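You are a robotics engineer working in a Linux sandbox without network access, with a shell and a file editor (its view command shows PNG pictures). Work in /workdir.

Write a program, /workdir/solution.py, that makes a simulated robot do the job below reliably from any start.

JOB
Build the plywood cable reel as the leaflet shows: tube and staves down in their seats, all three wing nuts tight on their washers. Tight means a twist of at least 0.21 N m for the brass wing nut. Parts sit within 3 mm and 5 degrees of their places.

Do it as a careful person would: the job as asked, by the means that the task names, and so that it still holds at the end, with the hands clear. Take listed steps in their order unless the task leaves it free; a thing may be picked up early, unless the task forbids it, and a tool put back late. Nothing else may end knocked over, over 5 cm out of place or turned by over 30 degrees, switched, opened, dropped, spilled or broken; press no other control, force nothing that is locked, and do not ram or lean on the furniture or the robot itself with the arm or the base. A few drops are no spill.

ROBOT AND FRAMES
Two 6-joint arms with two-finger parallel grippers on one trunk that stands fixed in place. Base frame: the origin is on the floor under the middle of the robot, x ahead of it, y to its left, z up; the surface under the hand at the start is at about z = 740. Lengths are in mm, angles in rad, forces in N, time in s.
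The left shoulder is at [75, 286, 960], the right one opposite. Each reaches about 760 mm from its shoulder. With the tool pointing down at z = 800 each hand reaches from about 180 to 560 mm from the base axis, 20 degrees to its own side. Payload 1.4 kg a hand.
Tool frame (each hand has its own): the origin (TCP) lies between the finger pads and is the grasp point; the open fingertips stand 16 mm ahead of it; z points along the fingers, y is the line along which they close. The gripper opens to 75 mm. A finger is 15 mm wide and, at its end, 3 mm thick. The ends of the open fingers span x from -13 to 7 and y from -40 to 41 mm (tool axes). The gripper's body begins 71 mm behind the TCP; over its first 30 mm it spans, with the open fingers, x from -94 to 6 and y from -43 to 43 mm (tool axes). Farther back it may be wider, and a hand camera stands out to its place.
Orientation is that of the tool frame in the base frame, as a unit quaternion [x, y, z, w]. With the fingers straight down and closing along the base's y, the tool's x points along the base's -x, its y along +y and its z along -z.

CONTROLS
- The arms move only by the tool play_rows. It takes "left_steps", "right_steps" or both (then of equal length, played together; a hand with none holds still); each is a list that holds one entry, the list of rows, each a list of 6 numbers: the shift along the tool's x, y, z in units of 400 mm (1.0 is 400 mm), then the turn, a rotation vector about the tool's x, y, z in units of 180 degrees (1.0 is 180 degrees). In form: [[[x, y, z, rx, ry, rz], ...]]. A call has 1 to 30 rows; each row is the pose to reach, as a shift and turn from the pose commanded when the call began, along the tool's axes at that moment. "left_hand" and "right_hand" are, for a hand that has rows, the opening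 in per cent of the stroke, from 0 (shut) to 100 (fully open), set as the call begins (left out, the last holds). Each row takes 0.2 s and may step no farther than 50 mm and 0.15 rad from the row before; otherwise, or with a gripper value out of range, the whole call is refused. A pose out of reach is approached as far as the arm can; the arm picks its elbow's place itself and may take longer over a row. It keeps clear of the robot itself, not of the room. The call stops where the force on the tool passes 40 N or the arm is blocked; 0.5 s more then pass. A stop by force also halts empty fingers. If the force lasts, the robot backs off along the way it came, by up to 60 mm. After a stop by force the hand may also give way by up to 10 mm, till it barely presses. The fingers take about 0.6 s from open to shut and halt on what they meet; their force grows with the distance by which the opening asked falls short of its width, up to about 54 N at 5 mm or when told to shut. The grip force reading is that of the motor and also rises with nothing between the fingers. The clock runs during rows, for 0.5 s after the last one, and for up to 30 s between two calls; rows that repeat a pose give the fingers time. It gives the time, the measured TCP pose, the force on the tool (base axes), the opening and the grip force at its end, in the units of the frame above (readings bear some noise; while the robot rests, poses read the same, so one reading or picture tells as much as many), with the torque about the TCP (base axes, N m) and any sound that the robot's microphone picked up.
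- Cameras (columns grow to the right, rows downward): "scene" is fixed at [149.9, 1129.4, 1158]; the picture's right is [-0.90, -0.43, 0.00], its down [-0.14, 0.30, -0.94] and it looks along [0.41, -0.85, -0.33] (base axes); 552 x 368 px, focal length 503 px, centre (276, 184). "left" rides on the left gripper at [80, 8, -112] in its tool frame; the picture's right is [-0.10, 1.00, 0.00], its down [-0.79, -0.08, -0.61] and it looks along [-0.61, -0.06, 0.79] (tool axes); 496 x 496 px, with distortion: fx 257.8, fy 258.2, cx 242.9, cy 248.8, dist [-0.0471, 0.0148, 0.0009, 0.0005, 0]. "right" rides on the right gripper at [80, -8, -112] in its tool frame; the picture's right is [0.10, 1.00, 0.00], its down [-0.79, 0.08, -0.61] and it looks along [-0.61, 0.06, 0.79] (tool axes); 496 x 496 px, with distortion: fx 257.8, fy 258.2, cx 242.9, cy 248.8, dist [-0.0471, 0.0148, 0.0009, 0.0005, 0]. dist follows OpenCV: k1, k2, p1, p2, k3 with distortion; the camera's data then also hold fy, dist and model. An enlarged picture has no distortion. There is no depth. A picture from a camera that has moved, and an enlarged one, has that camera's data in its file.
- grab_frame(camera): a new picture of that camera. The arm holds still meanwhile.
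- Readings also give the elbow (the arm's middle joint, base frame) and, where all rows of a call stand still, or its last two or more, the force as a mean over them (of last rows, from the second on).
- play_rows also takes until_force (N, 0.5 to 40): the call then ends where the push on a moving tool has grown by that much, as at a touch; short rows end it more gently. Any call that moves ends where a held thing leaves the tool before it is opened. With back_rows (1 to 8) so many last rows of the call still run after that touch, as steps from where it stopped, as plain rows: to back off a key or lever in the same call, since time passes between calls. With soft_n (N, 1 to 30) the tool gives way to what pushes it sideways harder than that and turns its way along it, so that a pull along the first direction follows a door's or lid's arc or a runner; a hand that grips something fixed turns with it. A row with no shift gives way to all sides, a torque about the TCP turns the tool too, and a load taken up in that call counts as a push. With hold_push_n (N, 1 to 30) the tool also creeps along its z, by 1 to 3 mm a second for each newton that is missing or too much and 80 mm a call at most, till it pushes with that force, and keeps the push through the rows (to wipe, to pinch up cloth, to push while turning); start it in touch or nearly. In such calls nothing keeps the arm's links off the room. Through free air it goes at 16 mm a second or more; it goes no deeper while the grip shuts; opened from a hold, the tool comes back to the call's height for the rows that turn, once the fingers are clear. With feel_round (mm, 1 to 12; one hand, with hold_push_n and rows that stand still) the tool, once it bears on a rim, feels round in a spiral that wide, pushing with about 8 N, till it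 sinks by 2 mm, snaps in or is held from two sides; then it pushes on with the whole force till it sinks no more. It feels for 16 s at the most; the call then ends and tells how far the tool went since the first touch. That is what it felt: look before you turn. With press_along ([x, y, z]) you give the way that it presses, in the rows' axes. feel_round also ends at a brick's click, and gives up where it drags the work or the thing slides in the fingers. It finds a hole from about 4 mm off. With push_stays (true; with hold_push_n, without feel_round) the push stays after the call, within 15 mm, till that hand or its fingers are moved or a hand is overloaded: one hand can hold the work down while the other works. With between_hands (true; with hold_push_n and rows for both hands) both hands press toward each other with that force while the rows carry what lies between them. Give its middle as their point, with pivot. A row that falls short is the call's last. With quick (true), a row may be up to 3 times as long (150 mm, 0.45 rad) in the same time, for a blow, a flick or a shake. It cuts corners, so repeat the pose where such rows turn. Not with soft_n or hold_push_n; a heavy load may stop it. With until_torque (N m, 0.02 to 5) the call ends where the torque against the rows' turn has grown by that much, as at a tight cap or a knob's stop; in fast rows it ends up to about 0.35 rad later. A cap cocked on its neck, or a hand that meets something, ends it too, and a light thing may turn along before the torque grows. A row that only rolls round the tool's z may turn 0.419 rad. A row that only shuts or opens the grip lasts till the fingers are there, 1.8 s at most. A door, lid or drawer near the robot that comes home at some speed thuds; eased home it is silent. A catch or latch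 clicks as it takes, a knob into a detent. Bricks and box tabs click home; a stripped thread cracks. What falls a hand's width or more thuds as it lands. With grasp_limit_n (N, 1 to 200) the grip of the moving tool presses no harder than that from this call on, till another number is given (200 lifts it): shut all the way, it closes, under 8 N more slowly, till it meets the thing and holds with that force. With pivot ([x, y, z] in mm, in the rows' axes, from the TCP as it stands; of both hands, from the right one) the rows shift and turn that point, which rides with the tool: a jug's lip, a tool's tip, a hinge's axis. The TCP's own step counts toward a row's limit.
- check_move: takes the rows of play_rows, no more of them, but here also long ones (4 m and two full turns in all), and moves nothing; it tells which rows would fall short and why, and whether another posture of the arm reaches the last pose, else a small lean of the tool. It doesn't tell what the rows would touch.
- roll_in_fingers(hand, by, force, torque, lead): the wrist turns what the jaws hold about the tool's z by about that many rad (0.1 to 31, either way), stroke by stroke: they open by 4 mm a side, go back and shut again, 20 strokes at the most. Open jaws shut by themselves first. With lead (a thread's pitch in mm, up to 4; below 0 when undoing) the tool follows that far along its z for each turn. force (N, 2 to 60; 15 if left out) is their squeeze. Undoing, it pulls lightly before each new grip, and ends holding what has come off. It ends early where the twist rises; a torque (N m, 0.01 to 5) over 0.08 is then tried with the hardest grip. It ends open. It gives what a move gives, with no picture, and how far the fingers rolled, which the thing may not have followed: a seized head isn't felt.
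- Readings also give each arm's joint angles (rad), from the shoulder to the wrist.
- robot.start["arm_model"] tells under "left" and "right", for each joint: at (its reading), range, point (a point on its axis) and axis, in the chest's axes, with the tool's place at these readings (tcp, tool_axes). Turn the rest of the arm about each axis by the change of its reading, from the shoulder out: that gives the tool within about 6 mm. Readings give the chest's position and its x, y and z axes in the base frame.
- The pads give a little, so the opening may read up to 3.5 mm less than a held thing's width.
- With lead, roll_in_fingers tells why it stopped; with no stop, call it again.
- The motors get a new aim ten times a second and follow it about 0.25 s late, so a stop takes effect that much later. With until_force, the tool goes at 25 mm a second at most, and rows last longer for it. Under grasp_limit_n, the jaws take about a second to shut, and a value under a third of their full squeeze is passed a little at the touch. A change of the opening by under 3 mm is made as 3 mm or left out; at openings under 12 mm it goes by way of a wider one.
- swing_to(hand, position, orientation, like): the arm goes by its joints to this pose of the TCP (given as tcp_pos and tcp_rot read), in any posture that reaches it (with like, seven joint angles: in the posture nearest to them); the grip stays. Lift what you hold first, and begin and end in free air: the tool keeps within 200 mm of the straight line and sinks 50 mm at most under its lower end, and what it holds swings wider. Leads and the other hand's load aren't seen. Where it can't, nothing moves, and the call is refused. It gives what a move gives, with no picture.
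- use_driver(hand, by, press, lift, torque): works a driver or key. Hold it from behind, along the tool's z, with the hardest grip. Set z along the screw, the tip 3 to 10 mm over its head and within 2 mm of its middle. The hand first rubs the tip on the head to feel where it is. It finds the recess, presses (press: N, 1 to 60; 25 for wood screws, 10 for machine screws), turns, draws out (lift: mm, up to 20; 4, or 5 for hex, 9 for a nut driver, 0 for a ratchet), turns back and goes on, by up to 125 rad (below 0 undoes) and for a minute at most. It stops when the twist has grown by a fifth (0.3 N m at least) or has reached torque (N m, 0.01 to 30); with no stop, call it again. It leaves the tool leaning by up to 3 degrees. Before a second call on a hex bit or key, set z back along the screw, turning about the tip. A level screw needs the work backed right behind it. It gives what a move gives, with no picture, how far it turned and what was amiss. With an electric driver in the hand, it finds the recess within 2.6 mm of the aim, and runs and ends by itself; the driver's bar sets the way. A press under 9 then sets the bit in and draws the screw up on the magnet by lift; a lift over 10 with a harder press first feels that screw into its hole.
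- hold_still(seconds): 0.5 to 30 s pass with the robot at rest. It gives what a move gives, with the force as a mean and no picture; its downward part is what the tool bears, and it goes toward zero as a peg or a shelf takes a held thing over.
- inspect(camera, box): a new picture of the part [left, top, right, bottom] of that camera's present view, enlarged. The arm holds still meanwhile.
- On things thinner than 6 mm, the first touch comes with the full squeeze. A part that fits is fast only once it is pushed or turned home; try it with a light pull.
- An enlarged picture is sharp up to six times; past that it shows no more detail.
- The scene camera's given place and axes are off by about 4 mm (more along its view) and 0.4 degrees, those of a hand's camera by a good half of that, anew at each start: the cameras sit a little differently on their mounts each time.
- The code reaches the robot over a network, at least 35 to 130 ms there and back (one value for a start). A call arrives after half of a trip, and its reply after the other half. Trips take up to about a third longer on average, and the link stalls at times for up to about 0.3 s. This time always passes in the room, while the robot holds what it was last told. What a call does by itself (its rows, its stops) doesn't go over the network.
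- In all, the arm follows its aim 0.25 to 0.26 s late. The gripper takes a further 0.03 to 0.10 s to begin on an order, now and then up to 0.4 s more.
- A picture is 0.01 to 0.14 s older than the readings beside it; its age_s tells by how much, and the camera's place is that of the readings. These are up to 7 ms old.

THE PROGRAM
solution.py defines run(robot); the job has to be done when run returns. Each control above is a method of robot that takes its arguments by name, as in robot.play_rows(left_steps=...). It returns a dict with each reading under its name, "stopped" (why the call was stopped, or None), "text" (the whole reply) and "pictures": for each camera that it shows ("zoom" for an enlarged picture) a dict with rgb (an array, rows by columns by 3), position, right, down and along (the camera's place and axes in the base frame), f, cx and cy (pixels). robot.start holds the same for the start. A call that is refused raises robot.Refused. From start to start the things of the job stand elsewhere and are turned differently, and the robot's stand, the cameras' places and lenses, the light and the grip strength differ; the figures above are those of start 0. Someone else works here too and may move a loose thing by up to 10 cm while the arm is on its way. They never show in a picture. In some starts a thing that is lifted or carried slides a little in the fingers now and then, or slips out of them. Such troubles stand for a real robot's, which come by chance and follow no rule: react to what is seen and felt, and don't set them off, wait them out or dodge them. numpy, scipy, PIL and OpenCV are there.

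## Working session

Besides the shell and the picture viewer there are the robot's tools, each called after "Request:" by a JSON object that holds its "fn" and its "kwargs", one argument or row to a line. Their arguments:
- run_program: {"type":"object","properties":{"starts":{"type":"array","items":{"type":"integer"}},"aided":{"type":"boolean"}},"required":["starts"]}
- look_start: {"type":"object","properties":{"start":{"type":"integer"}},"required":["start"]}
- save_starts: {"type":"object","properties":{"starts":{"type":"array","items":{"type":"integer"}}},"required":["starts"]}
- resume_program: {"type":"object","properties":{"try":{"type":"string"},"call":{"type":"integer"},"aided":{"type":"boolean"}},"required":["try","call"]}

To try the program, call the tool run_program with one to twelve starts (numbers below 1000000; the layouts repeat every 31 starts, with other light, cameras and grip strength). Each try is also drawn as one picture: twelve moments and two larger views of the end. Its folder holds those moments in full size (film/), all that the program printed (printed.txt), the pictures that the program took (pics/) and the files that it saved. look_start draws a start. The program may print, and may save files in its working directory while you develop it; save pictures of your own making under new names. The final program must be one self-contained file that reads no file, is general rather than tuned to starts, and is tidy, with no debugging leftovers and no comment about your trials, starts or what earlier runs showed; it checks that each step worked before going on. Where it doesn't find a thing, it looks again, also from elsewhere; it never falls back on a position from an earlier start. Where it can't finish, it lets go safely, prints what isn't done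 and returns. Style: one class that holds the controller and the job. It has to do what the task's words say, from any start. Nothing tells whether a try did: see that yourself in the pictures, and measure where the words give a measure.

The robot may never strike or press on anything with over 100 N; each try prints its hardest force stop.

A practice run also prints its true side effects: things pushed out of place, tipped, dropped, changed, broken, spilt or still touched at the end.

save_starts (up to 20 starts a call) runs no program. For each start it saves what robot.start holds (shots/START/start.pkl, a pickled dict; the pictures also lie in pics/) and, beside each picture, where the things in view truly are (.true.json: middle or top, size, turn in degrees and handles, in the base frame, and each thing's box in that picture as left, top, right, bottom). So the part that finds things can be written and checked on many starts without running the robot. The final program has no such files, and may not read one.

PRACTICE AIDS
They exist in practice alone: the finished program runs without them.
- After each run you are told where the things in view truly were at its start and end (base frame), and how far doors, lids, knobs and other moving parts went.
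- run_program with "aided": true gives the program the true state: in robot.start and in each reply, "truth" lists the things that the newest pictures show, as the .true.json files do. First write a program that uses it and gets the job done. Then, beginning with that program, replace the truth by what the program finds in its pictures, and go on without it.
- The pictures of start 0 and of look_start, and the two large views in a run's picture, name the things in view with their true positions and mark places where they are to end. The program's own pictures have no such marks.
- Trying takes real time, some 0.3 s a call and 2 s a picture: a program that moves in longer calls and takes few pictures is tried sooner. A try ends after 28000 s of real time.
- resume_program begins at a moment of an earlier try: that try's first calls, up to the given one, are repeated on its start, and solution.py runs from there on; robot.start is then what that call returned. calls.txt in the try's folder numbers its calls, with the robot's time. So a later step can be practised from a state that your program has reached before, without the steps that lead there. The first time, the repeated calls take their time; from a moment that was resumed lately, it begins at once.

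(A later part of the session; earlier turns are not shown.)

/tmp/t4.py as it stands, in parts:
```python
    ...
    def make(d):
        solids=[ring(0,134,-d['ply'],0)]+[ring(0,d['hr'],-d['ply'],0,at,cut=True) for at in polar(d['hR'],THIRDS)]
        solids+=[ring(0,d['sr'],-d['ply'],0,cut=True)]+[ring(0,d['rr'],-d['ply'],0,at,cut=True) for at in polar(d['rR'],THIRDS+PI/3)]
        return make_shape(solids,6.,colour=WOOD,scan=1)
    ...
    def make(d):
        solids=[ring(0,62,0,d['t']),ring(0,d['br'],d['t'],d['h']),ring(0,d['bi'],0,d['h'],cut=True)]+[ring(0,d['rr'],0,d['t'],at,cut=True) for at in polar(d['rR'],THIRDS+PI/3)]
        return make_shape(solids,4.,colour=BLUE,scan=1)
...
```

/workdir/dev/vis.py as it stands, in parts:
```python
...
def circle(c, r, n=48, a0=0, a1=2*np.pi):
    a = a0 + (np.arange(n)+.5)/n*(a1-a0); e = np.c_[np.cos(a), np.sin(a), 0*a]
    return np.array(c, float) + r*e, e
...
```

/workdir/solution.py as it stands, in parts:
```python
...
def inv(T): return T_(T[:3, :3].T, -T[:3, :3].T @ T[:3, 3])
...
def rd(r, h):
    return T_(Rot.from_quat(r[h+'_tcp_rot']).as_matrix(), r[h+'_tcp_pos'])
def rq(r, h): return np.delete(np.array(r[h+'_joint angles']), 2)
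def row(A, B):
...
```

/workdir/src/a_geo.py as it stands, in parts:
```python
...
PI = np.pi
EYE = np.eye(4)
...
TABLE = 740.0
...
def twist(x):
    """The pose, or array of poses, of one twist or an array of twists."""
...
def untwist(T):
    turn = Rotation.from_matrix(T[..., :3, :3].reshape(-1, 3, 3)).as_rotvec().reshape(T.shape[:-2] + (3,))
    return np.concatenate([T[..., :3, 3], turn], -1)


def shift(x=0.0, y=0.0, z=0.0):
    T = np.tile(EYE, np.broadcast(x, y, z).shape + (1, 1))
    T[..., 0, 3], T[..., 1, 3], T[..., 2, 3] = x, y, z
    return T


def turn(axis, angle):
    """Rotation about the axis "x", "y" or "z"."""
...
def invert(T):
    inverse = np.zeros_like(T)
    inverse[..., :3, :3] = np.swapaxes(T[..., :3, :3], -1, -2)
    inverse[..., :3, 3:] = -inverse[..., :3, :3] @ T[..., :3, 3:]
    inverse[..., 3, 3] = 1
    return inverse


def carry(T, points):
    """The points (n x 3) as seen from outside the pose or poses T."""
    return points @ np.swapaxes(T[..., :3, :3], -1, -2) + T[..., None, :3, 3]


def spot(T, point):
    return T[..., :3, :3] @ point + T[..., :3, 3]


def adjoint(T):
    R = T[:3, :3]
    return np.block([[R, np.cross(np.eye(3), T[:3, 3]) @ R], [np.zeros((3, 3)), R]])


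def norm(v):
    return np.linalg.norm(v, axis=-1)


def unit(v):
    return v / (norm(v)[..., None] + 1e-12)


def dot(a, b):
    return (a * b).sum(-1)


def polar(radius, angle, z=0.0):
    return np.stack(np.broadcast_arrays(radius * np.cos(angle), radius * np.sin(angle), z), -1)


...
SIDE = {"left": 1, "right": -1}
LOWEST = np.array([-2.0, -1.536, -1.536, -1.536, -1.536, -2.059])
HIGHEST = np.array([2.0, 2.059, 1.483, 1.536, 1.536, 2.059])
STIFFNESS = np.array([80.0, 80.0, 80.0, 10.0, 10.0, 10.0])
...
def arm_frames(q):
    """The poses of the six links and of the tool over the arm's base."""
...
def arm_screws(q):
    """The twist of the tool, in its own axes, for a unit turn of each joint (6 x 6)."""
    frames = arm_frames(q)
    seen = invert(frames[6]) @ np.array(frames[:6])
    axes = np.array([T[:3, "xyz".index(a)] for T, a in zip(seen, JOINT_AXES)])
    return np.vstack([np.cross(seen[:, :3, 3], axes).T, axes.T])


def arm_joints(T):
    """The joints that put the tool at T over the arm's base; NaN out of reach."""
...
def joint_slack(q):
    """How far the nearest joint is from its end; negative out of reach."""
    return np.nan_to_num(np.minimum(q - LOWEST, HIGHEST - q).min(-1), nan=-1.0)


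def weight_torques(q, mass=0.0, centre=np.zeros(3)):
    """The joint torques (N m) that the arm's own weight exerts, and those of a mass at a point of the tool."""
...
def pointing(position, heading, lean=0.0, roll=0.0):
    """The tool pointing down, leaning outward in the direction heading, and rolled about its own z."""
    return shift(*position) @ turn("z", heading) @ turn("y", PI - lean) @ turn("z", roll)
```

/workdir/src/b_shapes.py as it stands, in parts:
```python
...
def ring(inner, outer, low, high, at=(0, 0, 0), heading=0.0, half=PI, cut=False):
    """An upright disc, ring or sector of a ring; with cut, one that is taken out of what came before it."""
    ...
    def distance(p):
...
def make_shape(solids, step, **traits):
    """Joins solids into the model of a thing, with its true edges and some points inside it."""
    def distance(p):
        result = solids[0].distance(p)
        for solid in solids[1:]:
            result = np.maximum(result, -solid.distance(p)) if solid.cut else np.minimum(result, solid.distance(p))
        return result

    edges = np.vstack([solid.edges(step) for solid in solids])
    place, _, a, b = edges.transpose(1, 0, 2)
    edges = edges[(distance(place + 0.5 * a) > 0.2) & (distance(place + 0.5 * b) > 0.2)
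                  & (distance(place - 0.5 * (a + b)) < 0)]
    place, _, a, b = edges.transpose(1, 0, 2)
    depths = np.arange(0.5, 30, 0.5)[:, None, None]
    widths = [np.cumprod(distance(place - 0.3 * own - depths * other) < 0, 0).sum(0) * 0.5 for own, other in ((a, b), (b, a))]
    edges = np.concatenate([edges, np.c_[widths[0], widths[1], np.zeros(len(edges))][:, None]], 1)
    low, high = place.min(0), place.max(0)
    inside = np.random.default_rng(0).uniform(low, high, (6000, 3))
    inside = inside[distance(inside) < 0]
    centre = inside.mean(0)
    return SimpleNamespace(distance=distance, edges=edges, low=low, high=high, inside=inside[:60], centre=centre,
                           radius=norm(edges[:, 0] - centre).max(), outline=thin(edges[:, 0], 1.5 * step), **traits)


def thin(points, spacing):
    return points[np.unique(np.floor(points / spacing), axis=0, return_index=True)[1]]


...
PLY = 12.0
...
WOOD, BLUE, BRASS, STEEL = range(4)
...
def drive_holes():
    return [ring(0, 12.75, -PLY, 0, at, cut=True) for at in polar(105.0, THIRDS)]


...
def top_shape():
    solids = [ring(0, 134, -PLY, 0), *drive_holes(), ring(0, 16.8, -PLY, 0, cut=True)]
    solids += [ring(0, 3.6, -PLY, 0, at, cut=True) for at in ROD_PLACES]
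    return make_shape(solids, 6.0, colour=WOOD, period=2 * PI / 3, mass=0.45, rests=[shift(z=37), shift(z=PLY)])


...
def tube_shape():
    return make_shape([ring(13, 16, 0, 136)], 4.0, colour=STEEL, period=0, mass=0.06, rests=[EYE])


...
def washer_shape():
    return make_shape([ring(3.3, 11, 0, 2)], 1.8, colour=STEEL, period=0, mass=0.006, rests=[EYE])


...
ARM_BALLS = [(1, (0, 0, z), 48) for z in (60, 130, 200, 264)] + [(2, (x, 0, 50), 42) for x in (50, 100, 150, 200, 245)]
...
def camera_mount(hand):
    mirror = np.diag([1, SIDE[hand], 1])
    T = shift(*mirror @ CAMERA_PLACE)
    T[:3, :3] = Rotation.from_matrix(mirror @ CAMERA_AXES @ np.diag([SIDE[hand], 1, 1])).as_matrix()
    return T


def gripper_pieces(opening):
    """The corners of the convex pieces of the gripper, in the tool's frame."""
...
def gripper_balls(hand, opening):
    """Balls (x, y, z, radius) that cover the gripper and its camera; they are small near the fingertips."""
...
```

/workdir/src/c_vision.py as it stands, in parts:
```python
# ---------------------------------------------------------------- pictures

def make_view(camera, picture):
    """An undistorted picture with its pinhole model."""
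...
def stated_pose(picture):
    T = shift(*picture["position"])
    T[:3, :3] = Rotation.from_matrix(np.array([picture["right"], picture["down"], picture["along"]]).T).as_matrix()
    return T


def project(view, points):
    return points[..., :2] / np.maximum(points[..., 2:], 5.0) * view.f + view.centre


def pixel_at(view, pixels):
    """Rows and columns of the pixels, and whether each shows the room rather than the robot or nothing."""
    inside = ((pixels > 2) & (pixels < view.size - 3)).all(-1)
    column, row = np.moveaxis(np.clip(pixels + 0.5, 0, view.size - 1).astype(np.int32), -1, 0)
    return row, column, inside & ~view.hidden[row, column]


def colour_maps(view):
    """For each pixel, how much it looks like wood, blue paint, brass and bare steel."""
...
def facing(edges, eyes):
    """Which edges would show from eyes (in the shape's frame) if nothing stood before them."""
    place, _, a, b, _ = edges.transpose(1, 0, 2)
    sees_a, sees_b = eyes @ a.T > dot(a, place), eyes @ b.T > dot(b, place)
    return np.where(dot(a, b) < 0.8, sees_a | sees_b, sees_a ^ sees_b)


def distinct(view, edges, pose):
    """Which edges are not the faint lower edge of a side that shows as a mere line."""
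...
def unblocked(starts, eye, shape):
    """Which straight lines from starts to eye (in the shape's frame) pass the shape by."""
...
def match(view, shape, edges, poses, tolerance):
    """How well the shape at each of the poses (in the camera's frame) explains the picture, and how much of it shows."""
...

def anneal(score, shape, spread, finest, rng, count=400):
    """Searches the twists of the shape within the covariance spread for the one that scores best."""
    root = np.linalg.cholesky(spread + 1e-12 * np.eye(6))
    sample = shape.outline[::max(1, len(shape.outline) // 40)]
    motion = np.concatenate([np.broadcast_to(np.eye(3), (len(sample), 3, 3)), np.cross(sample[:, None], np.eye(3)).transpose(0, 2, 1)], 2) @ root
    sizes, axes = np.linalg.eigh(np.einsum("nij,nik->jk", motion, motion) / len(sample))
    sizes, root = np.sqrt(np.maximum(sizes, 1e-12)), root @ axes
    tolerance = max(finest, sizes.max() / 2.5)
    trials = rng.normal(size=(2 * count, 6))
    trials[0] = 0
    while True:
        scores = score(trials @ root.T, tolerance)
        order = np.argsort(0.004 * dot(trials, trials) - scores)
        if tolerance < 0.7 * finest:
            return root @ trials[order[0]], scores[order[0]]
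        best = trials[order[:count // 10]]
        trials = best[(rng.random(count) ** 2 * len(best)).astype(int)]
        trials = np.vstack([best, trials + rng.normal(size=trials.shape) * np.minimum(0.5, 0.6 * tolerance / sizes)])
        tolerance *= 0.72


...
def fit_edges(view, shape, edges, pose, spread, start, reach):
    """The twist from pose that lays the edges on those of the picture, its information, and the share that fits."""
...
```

```bash
cd /workdir; python3 - <<'EOF'
p='src/a_geo.py'; s=open(p).read()
s=s.replace("LOWEST = np.array([-2.0, -1.536, -1.536,","LOWEST = np.array([-2.0, -1.536, -1.12,")
open(p,'w').write(s)
p='src/b_shapes.py'; s=open(p).read()
s=s.replace("ring(0, 16.8, -PLY, 0, cut=True)]","ring(0, 16.45, -PLY, 0, cut=True)]").replace("ring(0, 12.75, -PLY","ring(0, 12.65, -PLY").replace("ring(3.3, 11, 0, 2)","ring(3.15, 11, 0, 2)").replace("ring(13, 16, 0, 136)","ring(12.6, 16, 0, 136)")
s=s.replace('''    inside = np.random.default_rng(0).uniform(low, high, (6000, 3))
    inside = inside[distance(inside) < 0]
    centre = inside.mean(0)
    return SimpleNamespace(distance=distance, edges=edges, low=low, high=high, inside=inside[:60], centre=centre,
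                           radius=norm(edges[:, 0] - centre).max(), outline=thin(edges[:, 0], 1.5 * step), **traits)
''','''    samples = np.random.default_rng(0).uniform(low - 16, high + 16, (60000, 3))
    depth = distance(samples)
    inside, around = samples[depth < 0], samples[(depth > 7) & (depth < 16)]
    centre = inside.mean(0)
    return SimpleNamespace(distance=distance, edges=edges, low=low, high=high, inside=inside[:60], around=around[:200],
                           centre=centre, radius=norm(place - centre).max(), outline=thin(place, 1.5 * step), **traits)
''')
open(p,'w').write(s)
EOF
cat > src/d_estimate.py <<'EOF'
# ---------------------------------------------------------------- the controller and the job

class Trouble(Exception):
    """A step did not work."""


# A joint truly stands at its reading plus six terms: offset, flex under weight, gain, backlash against the motor,
# backlash against weight, and a rest that changes as the arm moves.
JOINT_ERROR_SPREAD = np.array([[30, 30, 35, 40, 40, 60], [0.1, 3, 4, 6, 6, 6], [10] * 6, [2, 1.5, 1.5, 1.5, 1.5, 1.5],
                               [0.1, 3, 2, 2, 2, 2], [1.0, 1.0, 1.2, 1.5, 1.5, 1.5]]) / 1000
MIDDLE_JOINTS = np.array([0, 0.4, 0.2, 0.7, 0, 0])
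PICTURE_NOISE = np.array([0.1, 0.1, 0.1, 0.001, 0.001, 0.001])
KINDS = {"reel": reel_shape, "top": top_shape, "stave": stave_shape, "hub": hub_shape, "tube": tube_shape,
         "washer": washer_shape, "board": board_shape, "nut": nut_shape}


class ReelBuilder:
    """Keeps one joint estimate of the arms' errors and the things' poses, and builds the reel with it."""

    def __init__(self, robot):
        self.robot = robot
        self.rng = np.random.default_rng(0)
        self.shapes = {kind: make() for kind, make in KINDS.items()}
        self.covariance = np.zeros((0, 0))
        self.nodes, self.things, self.arms, self.lenses, self.whites = {}, {}, {}, {}, {}
        for hand, side in SIDE.items():
            self.anchor(hand + " base", None, shift(60, 300 * side, 960), [5, 5, 4, 0.01, 0.014, 0.005])
            self.anchor(hand + " camera", hand, camera_mount(hand), [1.5, 1.5, 1.5, 0.003, 0.003, 0.003])
            q = self.joint_reading(robot.start, hand)
            self.arms[hand] = SimpleNamespace(
                base=shift(60, 300 * side, 960), q=q, command=q, synced=True, way=np.zeros(6), held=None,
                opening=robot.start[hand + "_opening"], errors=np.zeros((6, 6)), at=self.extend(36),
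                lag=LAG_GUESS.copy(), lag_spread=np.array([np.diag(row ** 2) for row in LAG_SPREAD]))
            self.covariance[self.arms[hand].at, self.arms[hand].at] = np.diag(JOINT_ERROR_SPREAD.ravel() ** 2)
        self.anchor("scene camera", None, stated_pose(robot.start["pictures"]["scene"]), [3, 3, 6, 0.005, 0.005, 0.005])
        for camera, picture in robot.start["pictures"].items():
            self.lenses[camera] = make_view(camera, picture)

    # ------------------------------------------------------------ the estimate

    def extend(self, count):
        self.covariance = np.pad(self.covariance, (0, count))
        return slice(len(self.covariance) - count, len(self.covariance))

    def anchor(self, name, parent, pose, spread):
        """Starts the estimate of a pose over its parent afresh; spread is a covariance or six deviations."""
        at = self.nodes[name].at if name in self.nodes else self.extend(6)
        self.nodes[name] = SimpleNamespace(parent=parent, pose=pose, at=at)
        self.covariance[at] = self.covariance[:, at] = 0
        self.covariance[at, at] = spread if np.ndim(spread) == 2 else np.diag(np.square(spread))

    def loosen(self, name, spread):
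        at = self.nodes[name].at
        self.covariance[at, at] += spread

    def error_terms(self, hand, q):
        arm = self.arms[hand]
        torque = sum(weight_torques(q, *self.load(hand)))
        return np.stack(np.broadcast_arrays(1.0, torque, q - MIDDLE_JOINTS, arm.way, np.tanh(torque / 0.05), 1.0), -2)

    def true_joints(self, hand, q):
        return q + (self.error_terms(hand, q) * self.arms[hand].errors).sum(-2)

    def load(self, hand):
        """The mass in the hand, and its place in the tool's frame."""
        name = self.arms[hand].held
        if name is None:
            return 0.0, np.zeros(3)
        return self.things[name].shape.mass, spot(self.nodes[name].pose, self.things[name].shape.centre)

    def linearised(self, name):
        """The pose of a hand, camera or thing in the room, and how its twist follows the estimate's errors."""
        if name is None:
            return EYE, np.zeros((6, len(self.covariance)))
        if name in SIDE:
            arm = self.arms[name]
            terms = self.error_terms(name, arm.q)
            q = arm.q + (terms * arm.errors).sum(0)
            parent, own, at = name + " base", arm_frames(q)[6], arm.at
            effect = (arm_screws(q)[:, None] * terms).reshape(6, 36)
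        else:
            node = self.nodes[name]
            parent, own, at, effect = node.parent, node.pose, node.at, np.eye(6)
        pose, slope = self.linearised(parent)
        slope = adjoint(invert(own)) @ slope
        slope[:, at] += effect
        return pose @ own, slope

    def pose(self, name):
        return self.linearised(name)[0]

    def centre(self, name):
        return spot(self.pose(name), self.things[name].shape.centre)

    def relative(self, name, frame):
        (pose, slope), (frame_pose, frame_slope) = self.linearised(name), self.linearised(frame)
        pose = invert(frame_pose) @ pose
        return pose, slope - adjoint(invert(pose)) @ frame_slope

    def reparent(self, name, parent):
        """Lets the thing ride with another parent from now on."""
        pose, slope = self.relative(name, parent)
        node = self.nodes[name]
        node.parent, node.pose = parent, pose
        self.covariance[node.at] = slope @ self.covariance
        self.covariance[:, node.at] = self.covariance @ slope.T

    def absorb(self, name, frame, measured, information):
        """Corrects the estimate by a measured pose of a thing in a frame."""
        noise = np.diag(PICTURE_NOISE ** 2)
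        information = information @ np.linalg.inv(np.eye(6) + noise @ information)
        applied = np.zeros(len(self.covariance))
        for _ in range(3):
            pose, slope = self.relative(name, frame)
            lever = self.covariance @ slope.T
            gain = lever @ np.linalg.solve(np.eye(6) + information @ slope @ lever, information)
            step = gain @ (untwist(invert(pose) @ measured) + slope @ applied) - applied
            applied += step
            for node in self.nodes.values():
                node.pose = node.pose @ twist(step[node.at])
            for arm in self.arms.values():
                arm.errors += step[arm.at].reshape(6, 6)
        self.covariance -= gain @ lever.T
        self.covariance = (self.covariance + self.covariance.T) / 2

    def set_joints(self, hand, q):
        """Notes new joint readings; the farther a joint has turned, the less is known of its unexplained error."""
        arm = self.arms[hand]
        moved = np.abs(q - arm.q)
        keep = np.exp(-(moved + 0.3 * moved.max()) / 0.4 - 0.03 * np.minimum(moved / 0.003, 1))
        at = np.arange(arm.at.stop - 6, arm.at.stop)
        self.covariance[at] *= keep[:, None]
        self.covariance[:, at] *= keep
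        self.covariance[at, at] += (1 - keep ** 2) * JOINT_ERROR_SPREAD[5] ** 2
        arm.errors[5] *= keep
        arm.q = q

    @staticmethod
    def joint_reading(reply, hand):
        side = SIDE[hand]
        q = (np.delete(reply[hand + "_joint angles"], 2) - np.array([0, 0, PI / 2, 0, PI / 2, 0])) * [-side, 1, 1, 1, side, -side]
        tool = shift(60, 300 * side, 960) @ arm_frames(q)[6]
        slope = tool[:3, :3] @ arm_screws(q)[:3]
        return q + slope.T @ np.linalg.solve(slope @ slope.T + 350.0 ** 2 * np.eye(3) / 4, reply[hand + "_tcp_pos"] - tool[:3, 3])

EOF
cat > src/e_look.py <<'EOF'
    # ------------------------------------------------------------ looking

    def shoot(self, camera, points=None):
        """Takes a picture; with points of the room, an enlarged one of just these."""
        if points is None:
            picture = self.robot.grab_frame(camera=camera)["pictures"][camera]
        else:
            lens = self.lenses[camera]
            pixels = np.clip(project(lens, carry(invert(self.pose(camera + " camera")), points)), 0, lens.size)
            low, high = pixels.min(0) - 12, pixels.max(0) + 12
            half = lens.size / 2 * np.clip(((high - low) / lens.size).max(), 1 / 5, 1)
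            middle = np.clip((low + high) / 2, half, lens.size - half)
            frame = [int(x) for x in (*(middle - half), *(middle + half))]
            picture = self.robot.inspect(camera=camera, box=frame)["pictures"]["zoom"]
        view = make_view(camera, picture)
        if camera in SIDE:
            arm = self.arms[camera]
            self.set_joints(camera, arm_joints(invert(arm.base) @ stated_pose(picture) @ invert(camera_mount(camera))))
        view.joints = {hand: (arm.q, arm.way) for hand, arm in self.arms.items()}
        self.orient(view)
        view.hidden = self.robot_mask(view)
        if points is None:
            self.whites[camera] = self.table_colour(view)
        view.white = self.whites[camera]
        return view

    def orient(self, view):
        view.pose = self.pose(view.camera + " camera")
        view.up = view.pose[2, :3]

    def revisit(self, views):
        """Yields earlier pictures, each with the estimate set to the posture in which it was taken."""
        present = {hand: (arm.q, arm.way) for hand, arm in self.arms.items()}

        def assume(joints):
            for hand, (q, way) in joints.items():
                self.set_joints(hand, q)
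                self.arms[hand].way = way

        try:
            for view in views:
                assume(view.joints)
                self.orient(view)
                yield view
        finally:
            assume(present)

    def robot_mask(self, view):
        mask = np.zeros(view.size[::-1], np.uint8)
        for hand, arm in self.arms.items():
            tool = invert(view.pose) @ self.pose(hand)
            for piece in gripper_pieces(arm.opening):
                corners = carry(tool, piece)
                if corners[:, 2].max() > 10:
                    cv2.fillConvexPoly(mask, cv2.convexHull(np.clip(project(view, corners), -3e4, 3e4).astype(np.int32)), 1)
            if hand != view.camera:
                balls = self.arm_balls(hand, self.true_joints(hand, arm.q)[None], arm.opening)[0]
                balls = balls[balls[:, 3] > 8.9]
                for place, radius in zip(carry(invert(view.pose), balls[:, :3]), balls[:, 3]):
                    if place[2] > radius:
                        cv2.circle(mask, project(view, place).astype(int).tolist(), int(radius * view.f / place[2]), 1, -1)
        grow = 2 * int(np.clip(view.f / 90, 3, 16)) + 1
        return cv2.dilate(mask, np.ones((grow, grow), np.uint8)) > 0

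    def table_colour(self, view):
        """The colour of the bare table, which the camera's cast and brightness are judged by."""
        x, y = np.meshgrid(np.arange(320, 760, 10.0), np.arange(-450, 700, 10.0))
        row, column, shown = pixel_at(view, project(view, carry(invert(view.pose), np.c_[x.ravel(), y.ravel(), np.full(x.size, TABLE)])))
        if shown.sum() < 50:
            return self.whites.get(view.camera, np.median(view.smooth, axis=(0, 1)))
        colours = view.smooth[row[shown], column[shown]]
        grey = colours[np.ptp(colours, axis=1) < 0.3 * colours.max(1)]
        return np.median(grey if len(grey) > 30 else colours, axis=0)

    def visible_edges(self, view, name, shape, pose):
        """The edges of the shape, at a pose in the camera's frame, that nothing known hides."""
        edges = shape.edges[facing(shape.edges, invert(pose)[:3, 3]) & distinct(view, shape.edges, pose)]
        edges = edges[pixel_at(view, project(view, carry(pose, edges[:, 0])))[2]]
        blockers = [(shape, pose)] + [(thing.shape, invert(view.pose) @ self.pose(other))
                                      for other, thing in self.things.items() if other != name and not thing.lost]
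        for blocker, where in blockers:
            starts = carry(invert(where) @ pose, edges[:, 0] + 0.25 * (edges[:, 2] + edges[:, 3]))
            edges = edges[unblocked(starts, invert(where)[:3, 3], blocker)]
        return edges

    def measure(self, view, name, shape, pose, spread):
        """Fits the shape near a pose in the camera's frame. Gives None where too little of it is in sight."""
        edges = self.visible_edges(view, name, shape, pose)
        if len(edges) < 12:
            return None
        scale = view.f / norm(spot(pose, shape.centre))
        lever = np.c_[np.ones((1, 3)), np.full((1, 3), shape.radius * 0.7)]
        about = adjoint(shift(*-shape.centre))
        doubt = np.sqrt(np.linalg.eigvalsh(lever.T * (about @ spread @ about.T) * lever).max())
        estimate = np.zeros(6)
        if doubt * scale > 2.5 and doubt > 0.7:
            sample = shape.edges if np.trace(spread[3:, 3:]) > 0.2 ** 2 else edges
            sample = sample[self.rng.permutation(len(sample))[:260]]
            estimate = anneal(lambda twists, tolerance: match(view, shape, sample, pose @ twist(twists), tolerance)[0],
                              shape, spread, max(0.5, 1.5 / scale), self.rng)[0]
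            edges = self.visible_edges(view, name, shape, pose @ twist(estimate))
            if len(edges) < 12:
                return SimpleNamespace(quality=0.0, surprise=0.0, count=0, edges=edges, good=np.zeros(len(edges), bool), pose=pose)
        estimate, information, good = fit_edges(view, shape, edges, pose, spread, estimate, np.clip(2 * doubt * scale, 3, 7))
        fitted = pose @ twist(estimate)
        quality = good.mean() * np.clip(0.3 + 1.4 * colour_share(view, shape, fitted, edges), 0, 1)
        return SimpleNamespace(pose=fitted, twist=estimate, information=information, edges=edges, good=good,
                               count=good.sum(), quality=quality, surprise=estimate @ np.linalg.solve(spread, estimate))

    def observe(self, view, name, slack=None):
        """Corrects the estimate by what the picture shows of a thing, allowing for the covariance slack if need be.

        Gives True where the thing is seen, False where it should be and is not, None where it is hidden.
        """
        shape, frame = self.things[name].shape, view.camera + " camera"
        self.orient(view)
        pose, slope = self.relative(name, frame)
        spread = slope @ self.covariance @ slope.T + np.diag(PICTURE_NOISE ** 2)
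        fit, extra = self.measure(view, name, shape, pose, spread), 0.0
        if fit is None:
            return None
        if slack is not None and (fit.quality < 0.8 or fit.surprise > 20):
            wider = self.measure(view, name, shape, pose, spread + slack)
            if wider and (wider.quality > fit.quality + 0.08 or fit.surprise > 30):
                fit, extra = wider, slack
        self.note_fit(view, name, fit)
        if fit.quality < 0.5 or fit.surprise > 45:
            return None if len(fit.edges) < 30 else False
        self.loosen(name, extra)
        known = np.linalg.solve(spread + extra, fit.twist)
        measured = fit.pose @ twist(np.linalg.solve(fit.information + 0.02 * np.linalg.inv(spread + extra), known))
        self.absorb(name, frame, measured, fit.information)
        return True

    def note_fit(self, view, name, fit):
        pass

    def room_spread(self, name, pose, level, height, tilt, yaw):
        """The covariance of a thing at a pose whose centre may be off by these deviations in the room's axes."""
        shape = self.shapes[name.split()[0]]
        A = adjoint(invert(pose) @ shift(*spot(pose, shape.centre)))
        return A @ np.diag(np.square([level, level, height, tilt, tilt, yaw])) @ A.T

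    def register(self, name, pose, spread):
        kind = name.split()[0]
        self.things[name] = SimpleNamespace(kind=kind, shape=self.shapes[kind], lost=False, seat=None)
        self.anchor(name, None, pose, spread)

    # ------------------------------------------------------------ finding things

    def likely_places(self, views, name, rest, floor, count, near=None, reach=np.inf):
        """Poses on a level surface at which the pictures agree on the colour of a thing of this shape."""
        shape = self.shapes[name.split()[0]]
        xs, ys = np.arange(120, 860, 4.0), np.arange(-640, 900, 4.0)
        if near is not None:
            xs, ys = (axis[np.abs(axis - middle) < reach + shape.radius] for axis, middle in zip((xs, ys), near))
        grid = np.stack(np.meshgrid(xs, ys, indexing="ij"), -1)
        inside, around = (carry(rest, points) for points in (shape.inside, shape.around))
        heights = np.unique(np.round(inside[:, 2] / 30), return_inverse=True)[1]
        levels = np.array([inside[heights == i, 2].mean() for i in range(heights.max() + 1)])
        around = around[np.abs(around[:, 2, None] - levels).min(1) < 6]
        layers = []
        for level in levels:
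            points = np.dstack([grid, np.full(grid.shape[:2], floor + level)]).reshape(-1, 3)
            votes, voters = np.zeros(len(points)), np.full(len(points), 0.3)
            for view in views:
                row, column, shown = pixel_at(view, project(view, carry(invert(view.pose), points)))
                votes += shown * colour_maps(view)[shape.colour, row, column]
                voters += shown
            for other, thing in self.things.items():
                if other != name and not thing.lost:
                    votes[thing.shape.distance(carry(invert(self.pose(other)), points)) < min(4, level - 1)] = 0
            layers.append((votes / voters).reshape(grid.shape[:2]).astype(np.float32) ** 1.5)
        size = int(shape.radius / 4) + 6
        yaws = np.arange(0, shape.period or 0.1, PI / 12) if shape.radius > 30 and shape.period > 3 else np.zeros(1)
        scores = np.zeros((len(yaws),) + grid.shape[:2])
        for i, yaw in enumerate(yaws):
            kernels = np.zeros((len(levels), 2 * size + 1, 2 * size + 1), np.float32)
            for points, weight in ((inside, 1.0), (around, -0.6)):
                cells = np.rint(carry(turn("z", yaw), points - [*spot(rest, shape.centre)[:2], 0])[:, :2] / 4).astype(int) + size
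                np.add.at(kernels, (np.abs(points[:, 2, None] - levels).argmin(1), *cells.T), weight / max(1, len(points)))
            scores[i] = sum(cv2.filter2D(a, -1, k, borderType=cv2.BORDER_CONSTANT) for a, k in zip(layers, kernels))
        best = ndimage.gaussian_filter(scores.max(0), 0.7)
        peaks = np.argwhere((best == ndimage.maximum_filter(best, max(5, int(shape.radius / 7)))) & (best > 0.03))
        peaks = peaks[np.argsort(-best[tuple(peaks.T)])[:count]]
        centred = shift(*-spot(rest, shape.centre)[:2]) @ rest
        return [shift(*grid[i, j], floor) @ turn("z", yaws[scores[:, i, j].argmax()]) @ centred for i, j in peaks]

    def best_views(self, views, name, pose, count):
        """The pictures that show most of a thing at a pose."""
        shape = self.shapes[name.split()[0]]
        merits = []
        for view in views:
            seen = invert(view.pose) @ pose
            share = len(self.visible_edges(view, name, shape, seen)) / max(1, facing(shape.edges, invert(seen)[:3, 3]).sum())
            steep = 0.4 + abs(unit(view.pose[:3, 3] - pose[:3, 3])[2])
            merits.append(share ** 2 * steep * view.f / norm(spot(seen, shape.centre)) * (share > 0.3))
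        return [views[i] for i in np.argsort(merits)[::-1][:count] if merits[i] > 0.25 * max(merits)]

    def try_place(self, views, name, pose, level, height, tilt):
        """Fits a thing of unknown turn near a pose to the pictures that show it best. Gives the quality and the pose."""
        shape = self.shapes[name.split()[0]]
        views = self.best_views(views, name, pose, 2)
        if not views:
            return 0.0, pose
        edges = shape.edges[self.rng.permutation(len(shape.edges))[:300]]
        finest = max(0.5, 1.5 * norm(views[0].pose[:3, 3] - pose[:3, 3]) / views[0].f)

        def score(poses, tolerance, edges=edges):
            results = [match(view, shape, edges, invert(view.pose) @ poses, tolerance) for view in views]
            return sum(value * np.minimum(1, 2.5 * share) for value, share in results)

        def turned(pose):
            middle = shift(*spot(pose, shape.centre))
            poses = middle @ turn("z", np.arange(0, shape.period, 0.05)) @ invert(middle) @ pose
            return poses[score(poses, 2.5 * finest).argmax()] if shape.period else pose

        symmetric = shape.period < 3
        yaw = 0.002 if symmetric else 0.25 if shape.radius > 30 else 1.8
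        spread = self.room_spread(name, pose, level, height, tilt, yaw)
        pose = pose @ twist(anneal(lambda x, tolerance: score(pose @ twist(x), tolerance), shape, spread, finest, self.rng, 250)[0])
        if symmetric and shape.period:
            poses = pose @ turn("z", np.arange(0, shape.period, 0.025))
            pose = poses[score(poses, 1.5 * finest, shape.edges).argmax()]
        spread = self.room_spread(name, pose, 2.5, max(1.5, height / 2), max(0.015, tilt / 3), 0.04)
        fits = [self.measure(view, name, shape, invert(view.pose) @ pose, spread) for view in views]
        qualities = [fit.quality if fit else 0.0 for fit in fits]
        best = int(np.argmax(qualities))
        if qualities[best] > 0:
            pose = pose @ invert(invert(views[best].pose) @ pose) @ fits[best].pose
        return (max(qualities) + np.mean(qualities)) / 2, pose

EOF
python3 - <<'EOF'
p='/workdir/src/c_vision.py'; s=open(p).read()
s=s.replace('''def anneal(''','''def colour_share(view, shape, pose, edges):
    """How much of what lies just inside the edges has the shape's colour."""
    if shape.colour is None:
        return 1.0
    depth = np.minimum(edges[:, 4, :2] / 2, 3.0)
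    inner = edges[:, 0] - edges[:, 2] * depth[:, 1:] - edges[:, 3] * depth[:, :1]
    row, column, _ = pixel_at(view, project(view, carry(pose, inner)))
    maps = colour_maps(view)[:, row, column]
    return np.mean(1 - maps[:STEEL].max(0) if shape.colour == STEEL else maps[shape.colour])


def anneal(''')
open(p,'w').write(s)
EOF
cat > src/f_move.py <<'EOF'
    # ------------------------------------------------------------ moving

    def solve(self, hand, tools, near=None):
        """The joint readings at which the tool truly stands at a pose, or roughly so at each of many."""
        arm = self.arms[hand]
        true = arm_joints(invert(self.nodes[hand + " base"].pose) @ tools)
        q = true - (self.true_joints(hand, MIDDLE_JOINTS) - MIDDLE_JOINTS)
        if true.size < 1000:
            for _ in range(2):
                q = q + true - self.true_joints(hand, q)
        return q

    def lag_terms(self, hand, q, way):
        """What the command must lead a joint by is made of a bias, friction, friction from weight, and the load's pull."""
        own, carried = weight_torques(q, *self.load(hand))
        return np.stack(np.broadcast_arrays(1.0, way, way * np.abs(own + carried), -carried / STIFFNESS), -1)

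    def commands(self, hand, path):
        """The joint commands that bring the soft joints along a path of readings, and the way that each last turns."""
        arm = self.arms[hand]
        ways, way, last = [], arm.way, arm.q
        for q in path:
            turning = np.abs(q - last) > DEAD_STEP
            way, last = np.where(turning, np.sign(q - last), way), np.where(turning, q, last)
            ways.append(way)
        return path + dot(self.lag_terms(hand, path, np.array(ways)), arm.lag), way

    def play(self, paths, hold=1, free=True, opening=None, **options):
        """Moves the hands along paths of joint readings. In free air the joints' lag is learned from the outcome."""
        plans = {hand: self.commands(hand, np.array(path)) for hand, path in paths.items()}
        rows = {}
        for hand, (commands, _) in plans.items():
            rows[hand], last = [], self.arms[hand].command
            for q in commands:
                step = untwist(invert(arm_frames(last)[6]) @ arm_frames(q)[6])
                pieces = int(max(norm(step[:3]) / 48, norm(step[3:]) / 0.143)) + 1
                rows[hand] += [last + (q - last) * (i + 1) / pieces for i in range(pieces)]
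                last = q
        length = max(map(len, rows.values())) + hold
        rows = {hand: np.array(joints + joints[-1:] * (length - len(joints))) for hand, joints in rows.items()}
        if opening is not None:
            options.update({hand + "_hand": float(np.clip(opening / 0.75, 0, 100)) for hand in paths})
        for first in range(0, length, 30):
            for hand, joints in rows.items():
                arm, joints = self.arms[hand], joints[first:first + 30]
                steps = untwist(invert(arm_frames(arm.command)[6]) @ arm_frames(joints)[6])
                options[hand + "_steps"] = [(steps / [400, 400, 400, PI, PI, PI]).tolist()]
                arm.command = joints[-1]
            reply = self.robot.play_rows(**options)
            self.read(reply)
            if reply["stopped"] or "out of reach" in reply["text"]:
                for hand in paths:
                    self.arms[hand].command, self.arms[hand].synced = self.arms[hand].q, False
                raise Trouble("the move was cut short: " + (reply["stopped"] or "out of reach"))
        for hand, (_, way) in plans.items():
            self.arms[hand].way = way
            if free:
                self.learn_lag(hand, paths[hand][-1])

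    def read(self, reply):
        for hand, arm in self.arms.items():
            q = self.joint_reading(reply, hand)
            arm.moved = np.abs(q - arm.q)
            if arm.moved.max() > 0.0012:
                self.set_joints(hand, q)
            else:
                arm.q = q
            arm.opening = reply[hand + "_opening"]

    def learn_lag(self, hand, goal):
        arm = self.arms[hand]
        terms = self.lag_terms(hand, arm.q, arm.way)
        for j in range(6):
            change = min(arm.moved[j], 0.3) / 0.3
            arm.lag_spread[j] += np.diag(np.square([0.0007 + 0.0015 * change, 0.0007 + 0.001 * change, 0, 0]))
            lever = arm.lag_spread[j] @ terms[j]
            gain = lever / (terms[j] @ lever + (0.0006 + 0.003 * change) ** 2)
            arm.lag[j] += gain * np.clip(arm.command[j] - arm.q[j] - terms[j] @ arm.lag[j], -0.1, 0.1)
            arm.lag_spread[j] -= np.outer(gain, lever)
        arm.lag[:, 1] = np.clip(arm.lag[:, 1], -0.004, 0.025)

    def resync(self, hand):
        """After a stop the robot's own command is unknown; a swing to where the hand stands sets it again."""
        arm = self.arms[hand]
        command = self.commands(hand, arm.q[None])[0][0]
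        tool = arm.base @ arm_frames(command)[6]
        try:
            reply = self.robot.swing_to(hand=hand, position=tool[:3, 3].tolist(),
                                        orientation=Rotation.from_matrix(tool[:3, :3]).as_quat().tolist())
        except self.robot.Refused:
            return
        self.read(reply)
        arm.command, arm.synced = (arm.q, False) if reply["stopped"] else (command, True)

    def paced(self, corners, first=12.0, last=8.0, fastest=42.0):
        """Rows along straight lines in joint space, short near both ends; a radian counts as 330 mm."""
        fine = np.vstack([corners[:1]] + [np.linspace(a, b, 21)[1:] for a, b in zip(corners, corners[1:])])
        tools = arm_frames(fine)[6]
        steps = untwist(invert(tools[:-1]) @ tools[1:])
        along = np.r_[0, np.cumsum(np.maximum(norm(steps[:, :3]), 330 * norm(steps[:, 3:])) + 1e-6)]
        rate = 1 / np.minimum(np.minimum(first + along, last + (along[-1] - along)), fastest)
        time = np.r_[0, np.cumsum(np.diff(along) * (rate[1:] + rate[:-1]) / 2)]
        moments = np.linspace(0, time[-1], int(time[-1] + 0.7) + 2)[1:] if time[-1] > 1 else time[-1:]
        return np.array([np.interp(moments, time, joint) for joint in fine.T]).T

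EOF
python3 - <<'EOF'
p='/workdir/src/d_estimate.py'; s=open(p).read()
s=s.replace('''PICTURE_NOISE =''','''# Per joint, the lead of the command: bias, friction, friction per N m of weight, share of the load's pull.
LAG_GUESS = np.array([[0, 0.005, 0, 1], [0, 0.003, 0.0024, 1], [0, 0.006, 0.002, 1], [0, 0.011, 0, 1], [0, 0.008, 0, 1],
                      [0, 0.010, 0, 1]])
LAG_SPREAD = np.array([[0.003, 0.003, 0.0005, 0.3]] * 6)
DEAD_STEP = np.array([0.0005, 0.0005, 0.0005, 0.0008, 0.0008, 0.0012])
PICTURE_NOISE =''')
open(p,'w').write(s)
EOF
cat > src/g_plan.py <<'EOF'
    # ------------------------------------------------------------ planning

    def arm_balls(self, hand, true, opening):
        """Balls (x, y, z, radius) in the room that cover the arm, for each of many true joint positions."""
        base = self.nodes[hand + " base"].pose
        frames = [base @ frame for frame in arm_frames(true)]
        gripper = gripper_balls(hand, opening)
        places = [carry(frames[6], gripper[:, :3])] + [spot(frames[i], np.array(at))[:, None] for i, at, _ in ARM_BALLS]
        radii = np.r_[gripper[:, 3], [radius for _, _, radius in ARM_BALLS]]
        return np.dstack([np.concatenate(places, 1), np.tile(radii, (len(true), 1))])

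EOF
cat > src/h_job.py <<'EOF'
    # ------------------------------------------------------------ the job

    def survey_pictures(self):
        """Pictures of the whole table, from both hands high above it and from the scene camera."""
        views = []
        for stations in zip(*SURVEY_STATIONS.values()):
            paths = {}
            for hand, (heading, radius, height, lean, roll) in zip(SURVEY_STATIONS, stations):
                goal = arm_joints(pointing(polar(radius, heading, height - 960), heading, lean, roll))
                paths[hand] = self.paced(np.array([self.arms[hand].q, goal]), 30, 15)
            self.play(paths, opening=75)
            views += [self.shoot(hand) for hand in SIDE]
        return views + [self.shoot("scene")]

EOF
python3 - <<'EOF'
p='/workdir/src/d_estimate.py'; s=open(p).read()
s=s.replace('''KINDS =''','''# Heading, radius, height, lean and roll of the tool.
SURVEY_STATIONS = {
    "left": [(-0.55, 320, 1000, 0.15, 0.3), (-0.35, 450, 1030, 0.6, -0.2), (-0.1, 390, 1010, 0.35, 0.0),
             (0.45, 440, 1030, 0.6, 0.3), (0.6, 310, 1000, 0.15, -0.3)],
    "right": [(0.3, 320, 1000, 0.15, -0.3), (0.3, 450, 1030, 0.6, 0.2), (0.85, 450, 1020, 0.5, 0.0),
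              (-0.1, 440, 1030, 0.6, -0.3), (-0.2, 310, 1000, 0.15, 0.3)]}
KINDS =''')
open(p,'w').write(s)
EOF
cat > src/z_dev.py <<'EOF'


# ================================================================ development harness (not part of the final program)
import os, pickle, time, json, traceback
np.set_printoptions(precision=2, suppress=True, linewidth=220)
cv2.setNumThreads(1)


class Recorder:
    def __init__(self, robot):
        self.real, self.start, self.Refused = robot, robot.start, robot.Refused
        self.log, self.n, self.t, self.truth, self.shots, self.last = [], 0, 0.0, None, 0, robot.start

    def __getattr__(self, name):
        def call(**k):
            self.n += 1
            r = getattr(self.real, name)(**k)
            e = dict(r)
            e['pictures'] = {c: {a: b for a, b in p.items() if a != 'rgb'} for c, p in r.get('pictures', {}).items()}
            self.shots += len(e['pictures'])
            self.log.append((name, k, e))
            self.t = r.get('t', self.t)
            self.truth = r.get('truth', self.truth)
            if 'left_tcp_pos' in r: self.last = r
            if r.get('stopped'): print('   STOP', self.n, r['stopped'])
            if name == 'play_rows':
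                extra = [l for l in r['text'].split('\n') if not l.startswith(('left_', 'right_', 'chest', 't:')) and 'allow a turn' not in l and l.strip()]
                if extra: print('   TEXT', self.n, ' | '.join(extra)[:260])
            return r
        return call


class Dev(ReelBuilder):
    def __init__(self, robot):
        super().__init__(robot)
        self.fits = []

    def say(self, *a):
        print('[%d %.0fs]' % (self.robot.n, self.robot.t), *a, flush=True)

    def shoot(self, camera, points=None):
        view = super().shoot(camera, points)
        view.n, view.shot = self.robot.n, self.robot.shots
        return view

    def note_fit(self, view, name, fit):
        self.fits.append(dict(n=view.n, shot=view.shot, name=name, camera=view.camera, quality=fit.quality, surprise=fit.surprise, pose=fit.pose, cam=view.pose,
                              px=project(view, carry(fit.pose, fit.edges[:, 0])).astype(np.float32), good=fit.good, info=getattr(fit, 'information', None),
                              joints=view.joints, load={h: self.load(h) for h in SIDE}))

    def dump(self):
        start = {k: v for k, v in self.robot.start.items()}
        pickle.dump(dict(start=start, log=self.robot.log, fits=self.fits), open('log.pkl', 'wb'))

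    def snapshot(self, tag=''):
        state = {k: v for k, v in self.__dict__.items() if k not in ('robot', 'shapes', 'fits', 'things')}
        state['things'] = {n: SimpleNamespace(**{k: v for k, v in vars(t).items() if k != 'shape'}) for n, t in self.things.items()}
        state['lenses'] = {c: SimpleNamespace(f=v.f, centre=v.centre, size=v.size) for c, v in self.lenses.items()}
        pickle.dump(state, open('snap_%04d.pkl' % self.robot.n, 'wb'))
        self.say('SNAP', tag)

    @classmethod
    def restore(cls, robot, path):
        self = cls.__new__(cls)
        self.__dict__.update(pickle.load(open(path, 'rb')))
        self.robot, self.fits = robot, []
        self.shapes = {kind: make() for kind, make in KINDS.items()}
        for t in self.things.values(): t.shape = self.shapes[t.kind]
        robot.n = int(path[-8:-4])
        return self


EOF
cat > build.sh <<'EOF'
#!/bin/bash
# build.sh [test file]  -> dev solution.py ; build.sh final -> clean solution.py
cd /workdir
if [ "$1" = final ]; then cat src/[a-y]_*.py > solution.py; else cat src/[a-y]_*.py src/z_dev.py $1 > solution.py; fi
python3 -c "import ast;ast.parse(open('solution.py').read())" && wc -l solution.py
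EOF
chmod +x build.sh
cat > dev/t_survey.py <<'EOF'
def run(robot):
    b = Dev(Recorder(robot))
    try:
        b.survey_pictures()
        for h in SIDE: print(h, b.arms[h].lag[:, :2].T*1000)
    finally:
        b.dump()
EOF
./build.sh dev/t_survey.py; cat > /tmp/t7.py <<'EOF'
exec(open('/workdir/solution.py').read())
for h,st in SURVEY_STATIONS.items():
    for (heading, radius, height, lean, roll) in st:
        q=arm_joints(pointing(polar(radius, heading, height - 960), heading, lean, roll)); print(h,q,joint_slack(q),(shift(60,300*SIDE[h],960)@arm_frames(q)[6])[:3,3])
EOF
python3 /tmp/t7.py
```

```text
1168 solution.py
left [-0.59  0.21 -0.07  1.28  0.01  0.26] 0.2533065914131565 [ 332.81  132.74 1000.  ]
left [-0.33  0.31 -0.24  0.9  -0.01 -0.18] 0.6400543948477462 [ 482.72  145.7  1030.  ]
left [-0.1   0.31 -0.22  1.14  0.   -0.  ] 0.39952387422796454 [ 448.05  261.06 1010.  ]
left [ 0.42  0.27 -0.18  0.88  0.02  0.27] 0.656000740033527 [ 456.2   491.38 1030.  ]
left [ 0.64  0.17 -0.02  1.27 -0.01 -0.26] 0.26110877848483804 [ 315.85  475.04 1000.  ]
right [ 0.34  0.21 -0.07  1.28 -0.01 -0.26] 0.2533065914131565 [ 365.71 -205.43 1000.  ]
right [ 0.28  0.31 -0.24  0.9   0.01  0.18] 0.6400543948477462 [ 489.9  -167.02 1030.  ]
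right [ 0.85  0.41 -0.37  1.03  0.   -0.  ] 0.5046358328154148 [ 356.99   38.08 1020.  ]
right [-0.07  0.27 -0.18  0.88 -0.02 -0.27] 0.656000740033527 [ 497.8  -343.93 1030.  ]
right [-0.24  0.17 -0.02  1.27  0.01  0.26] 0.26110877848483804 [ 363.82 -361.59 1000.  ]
```

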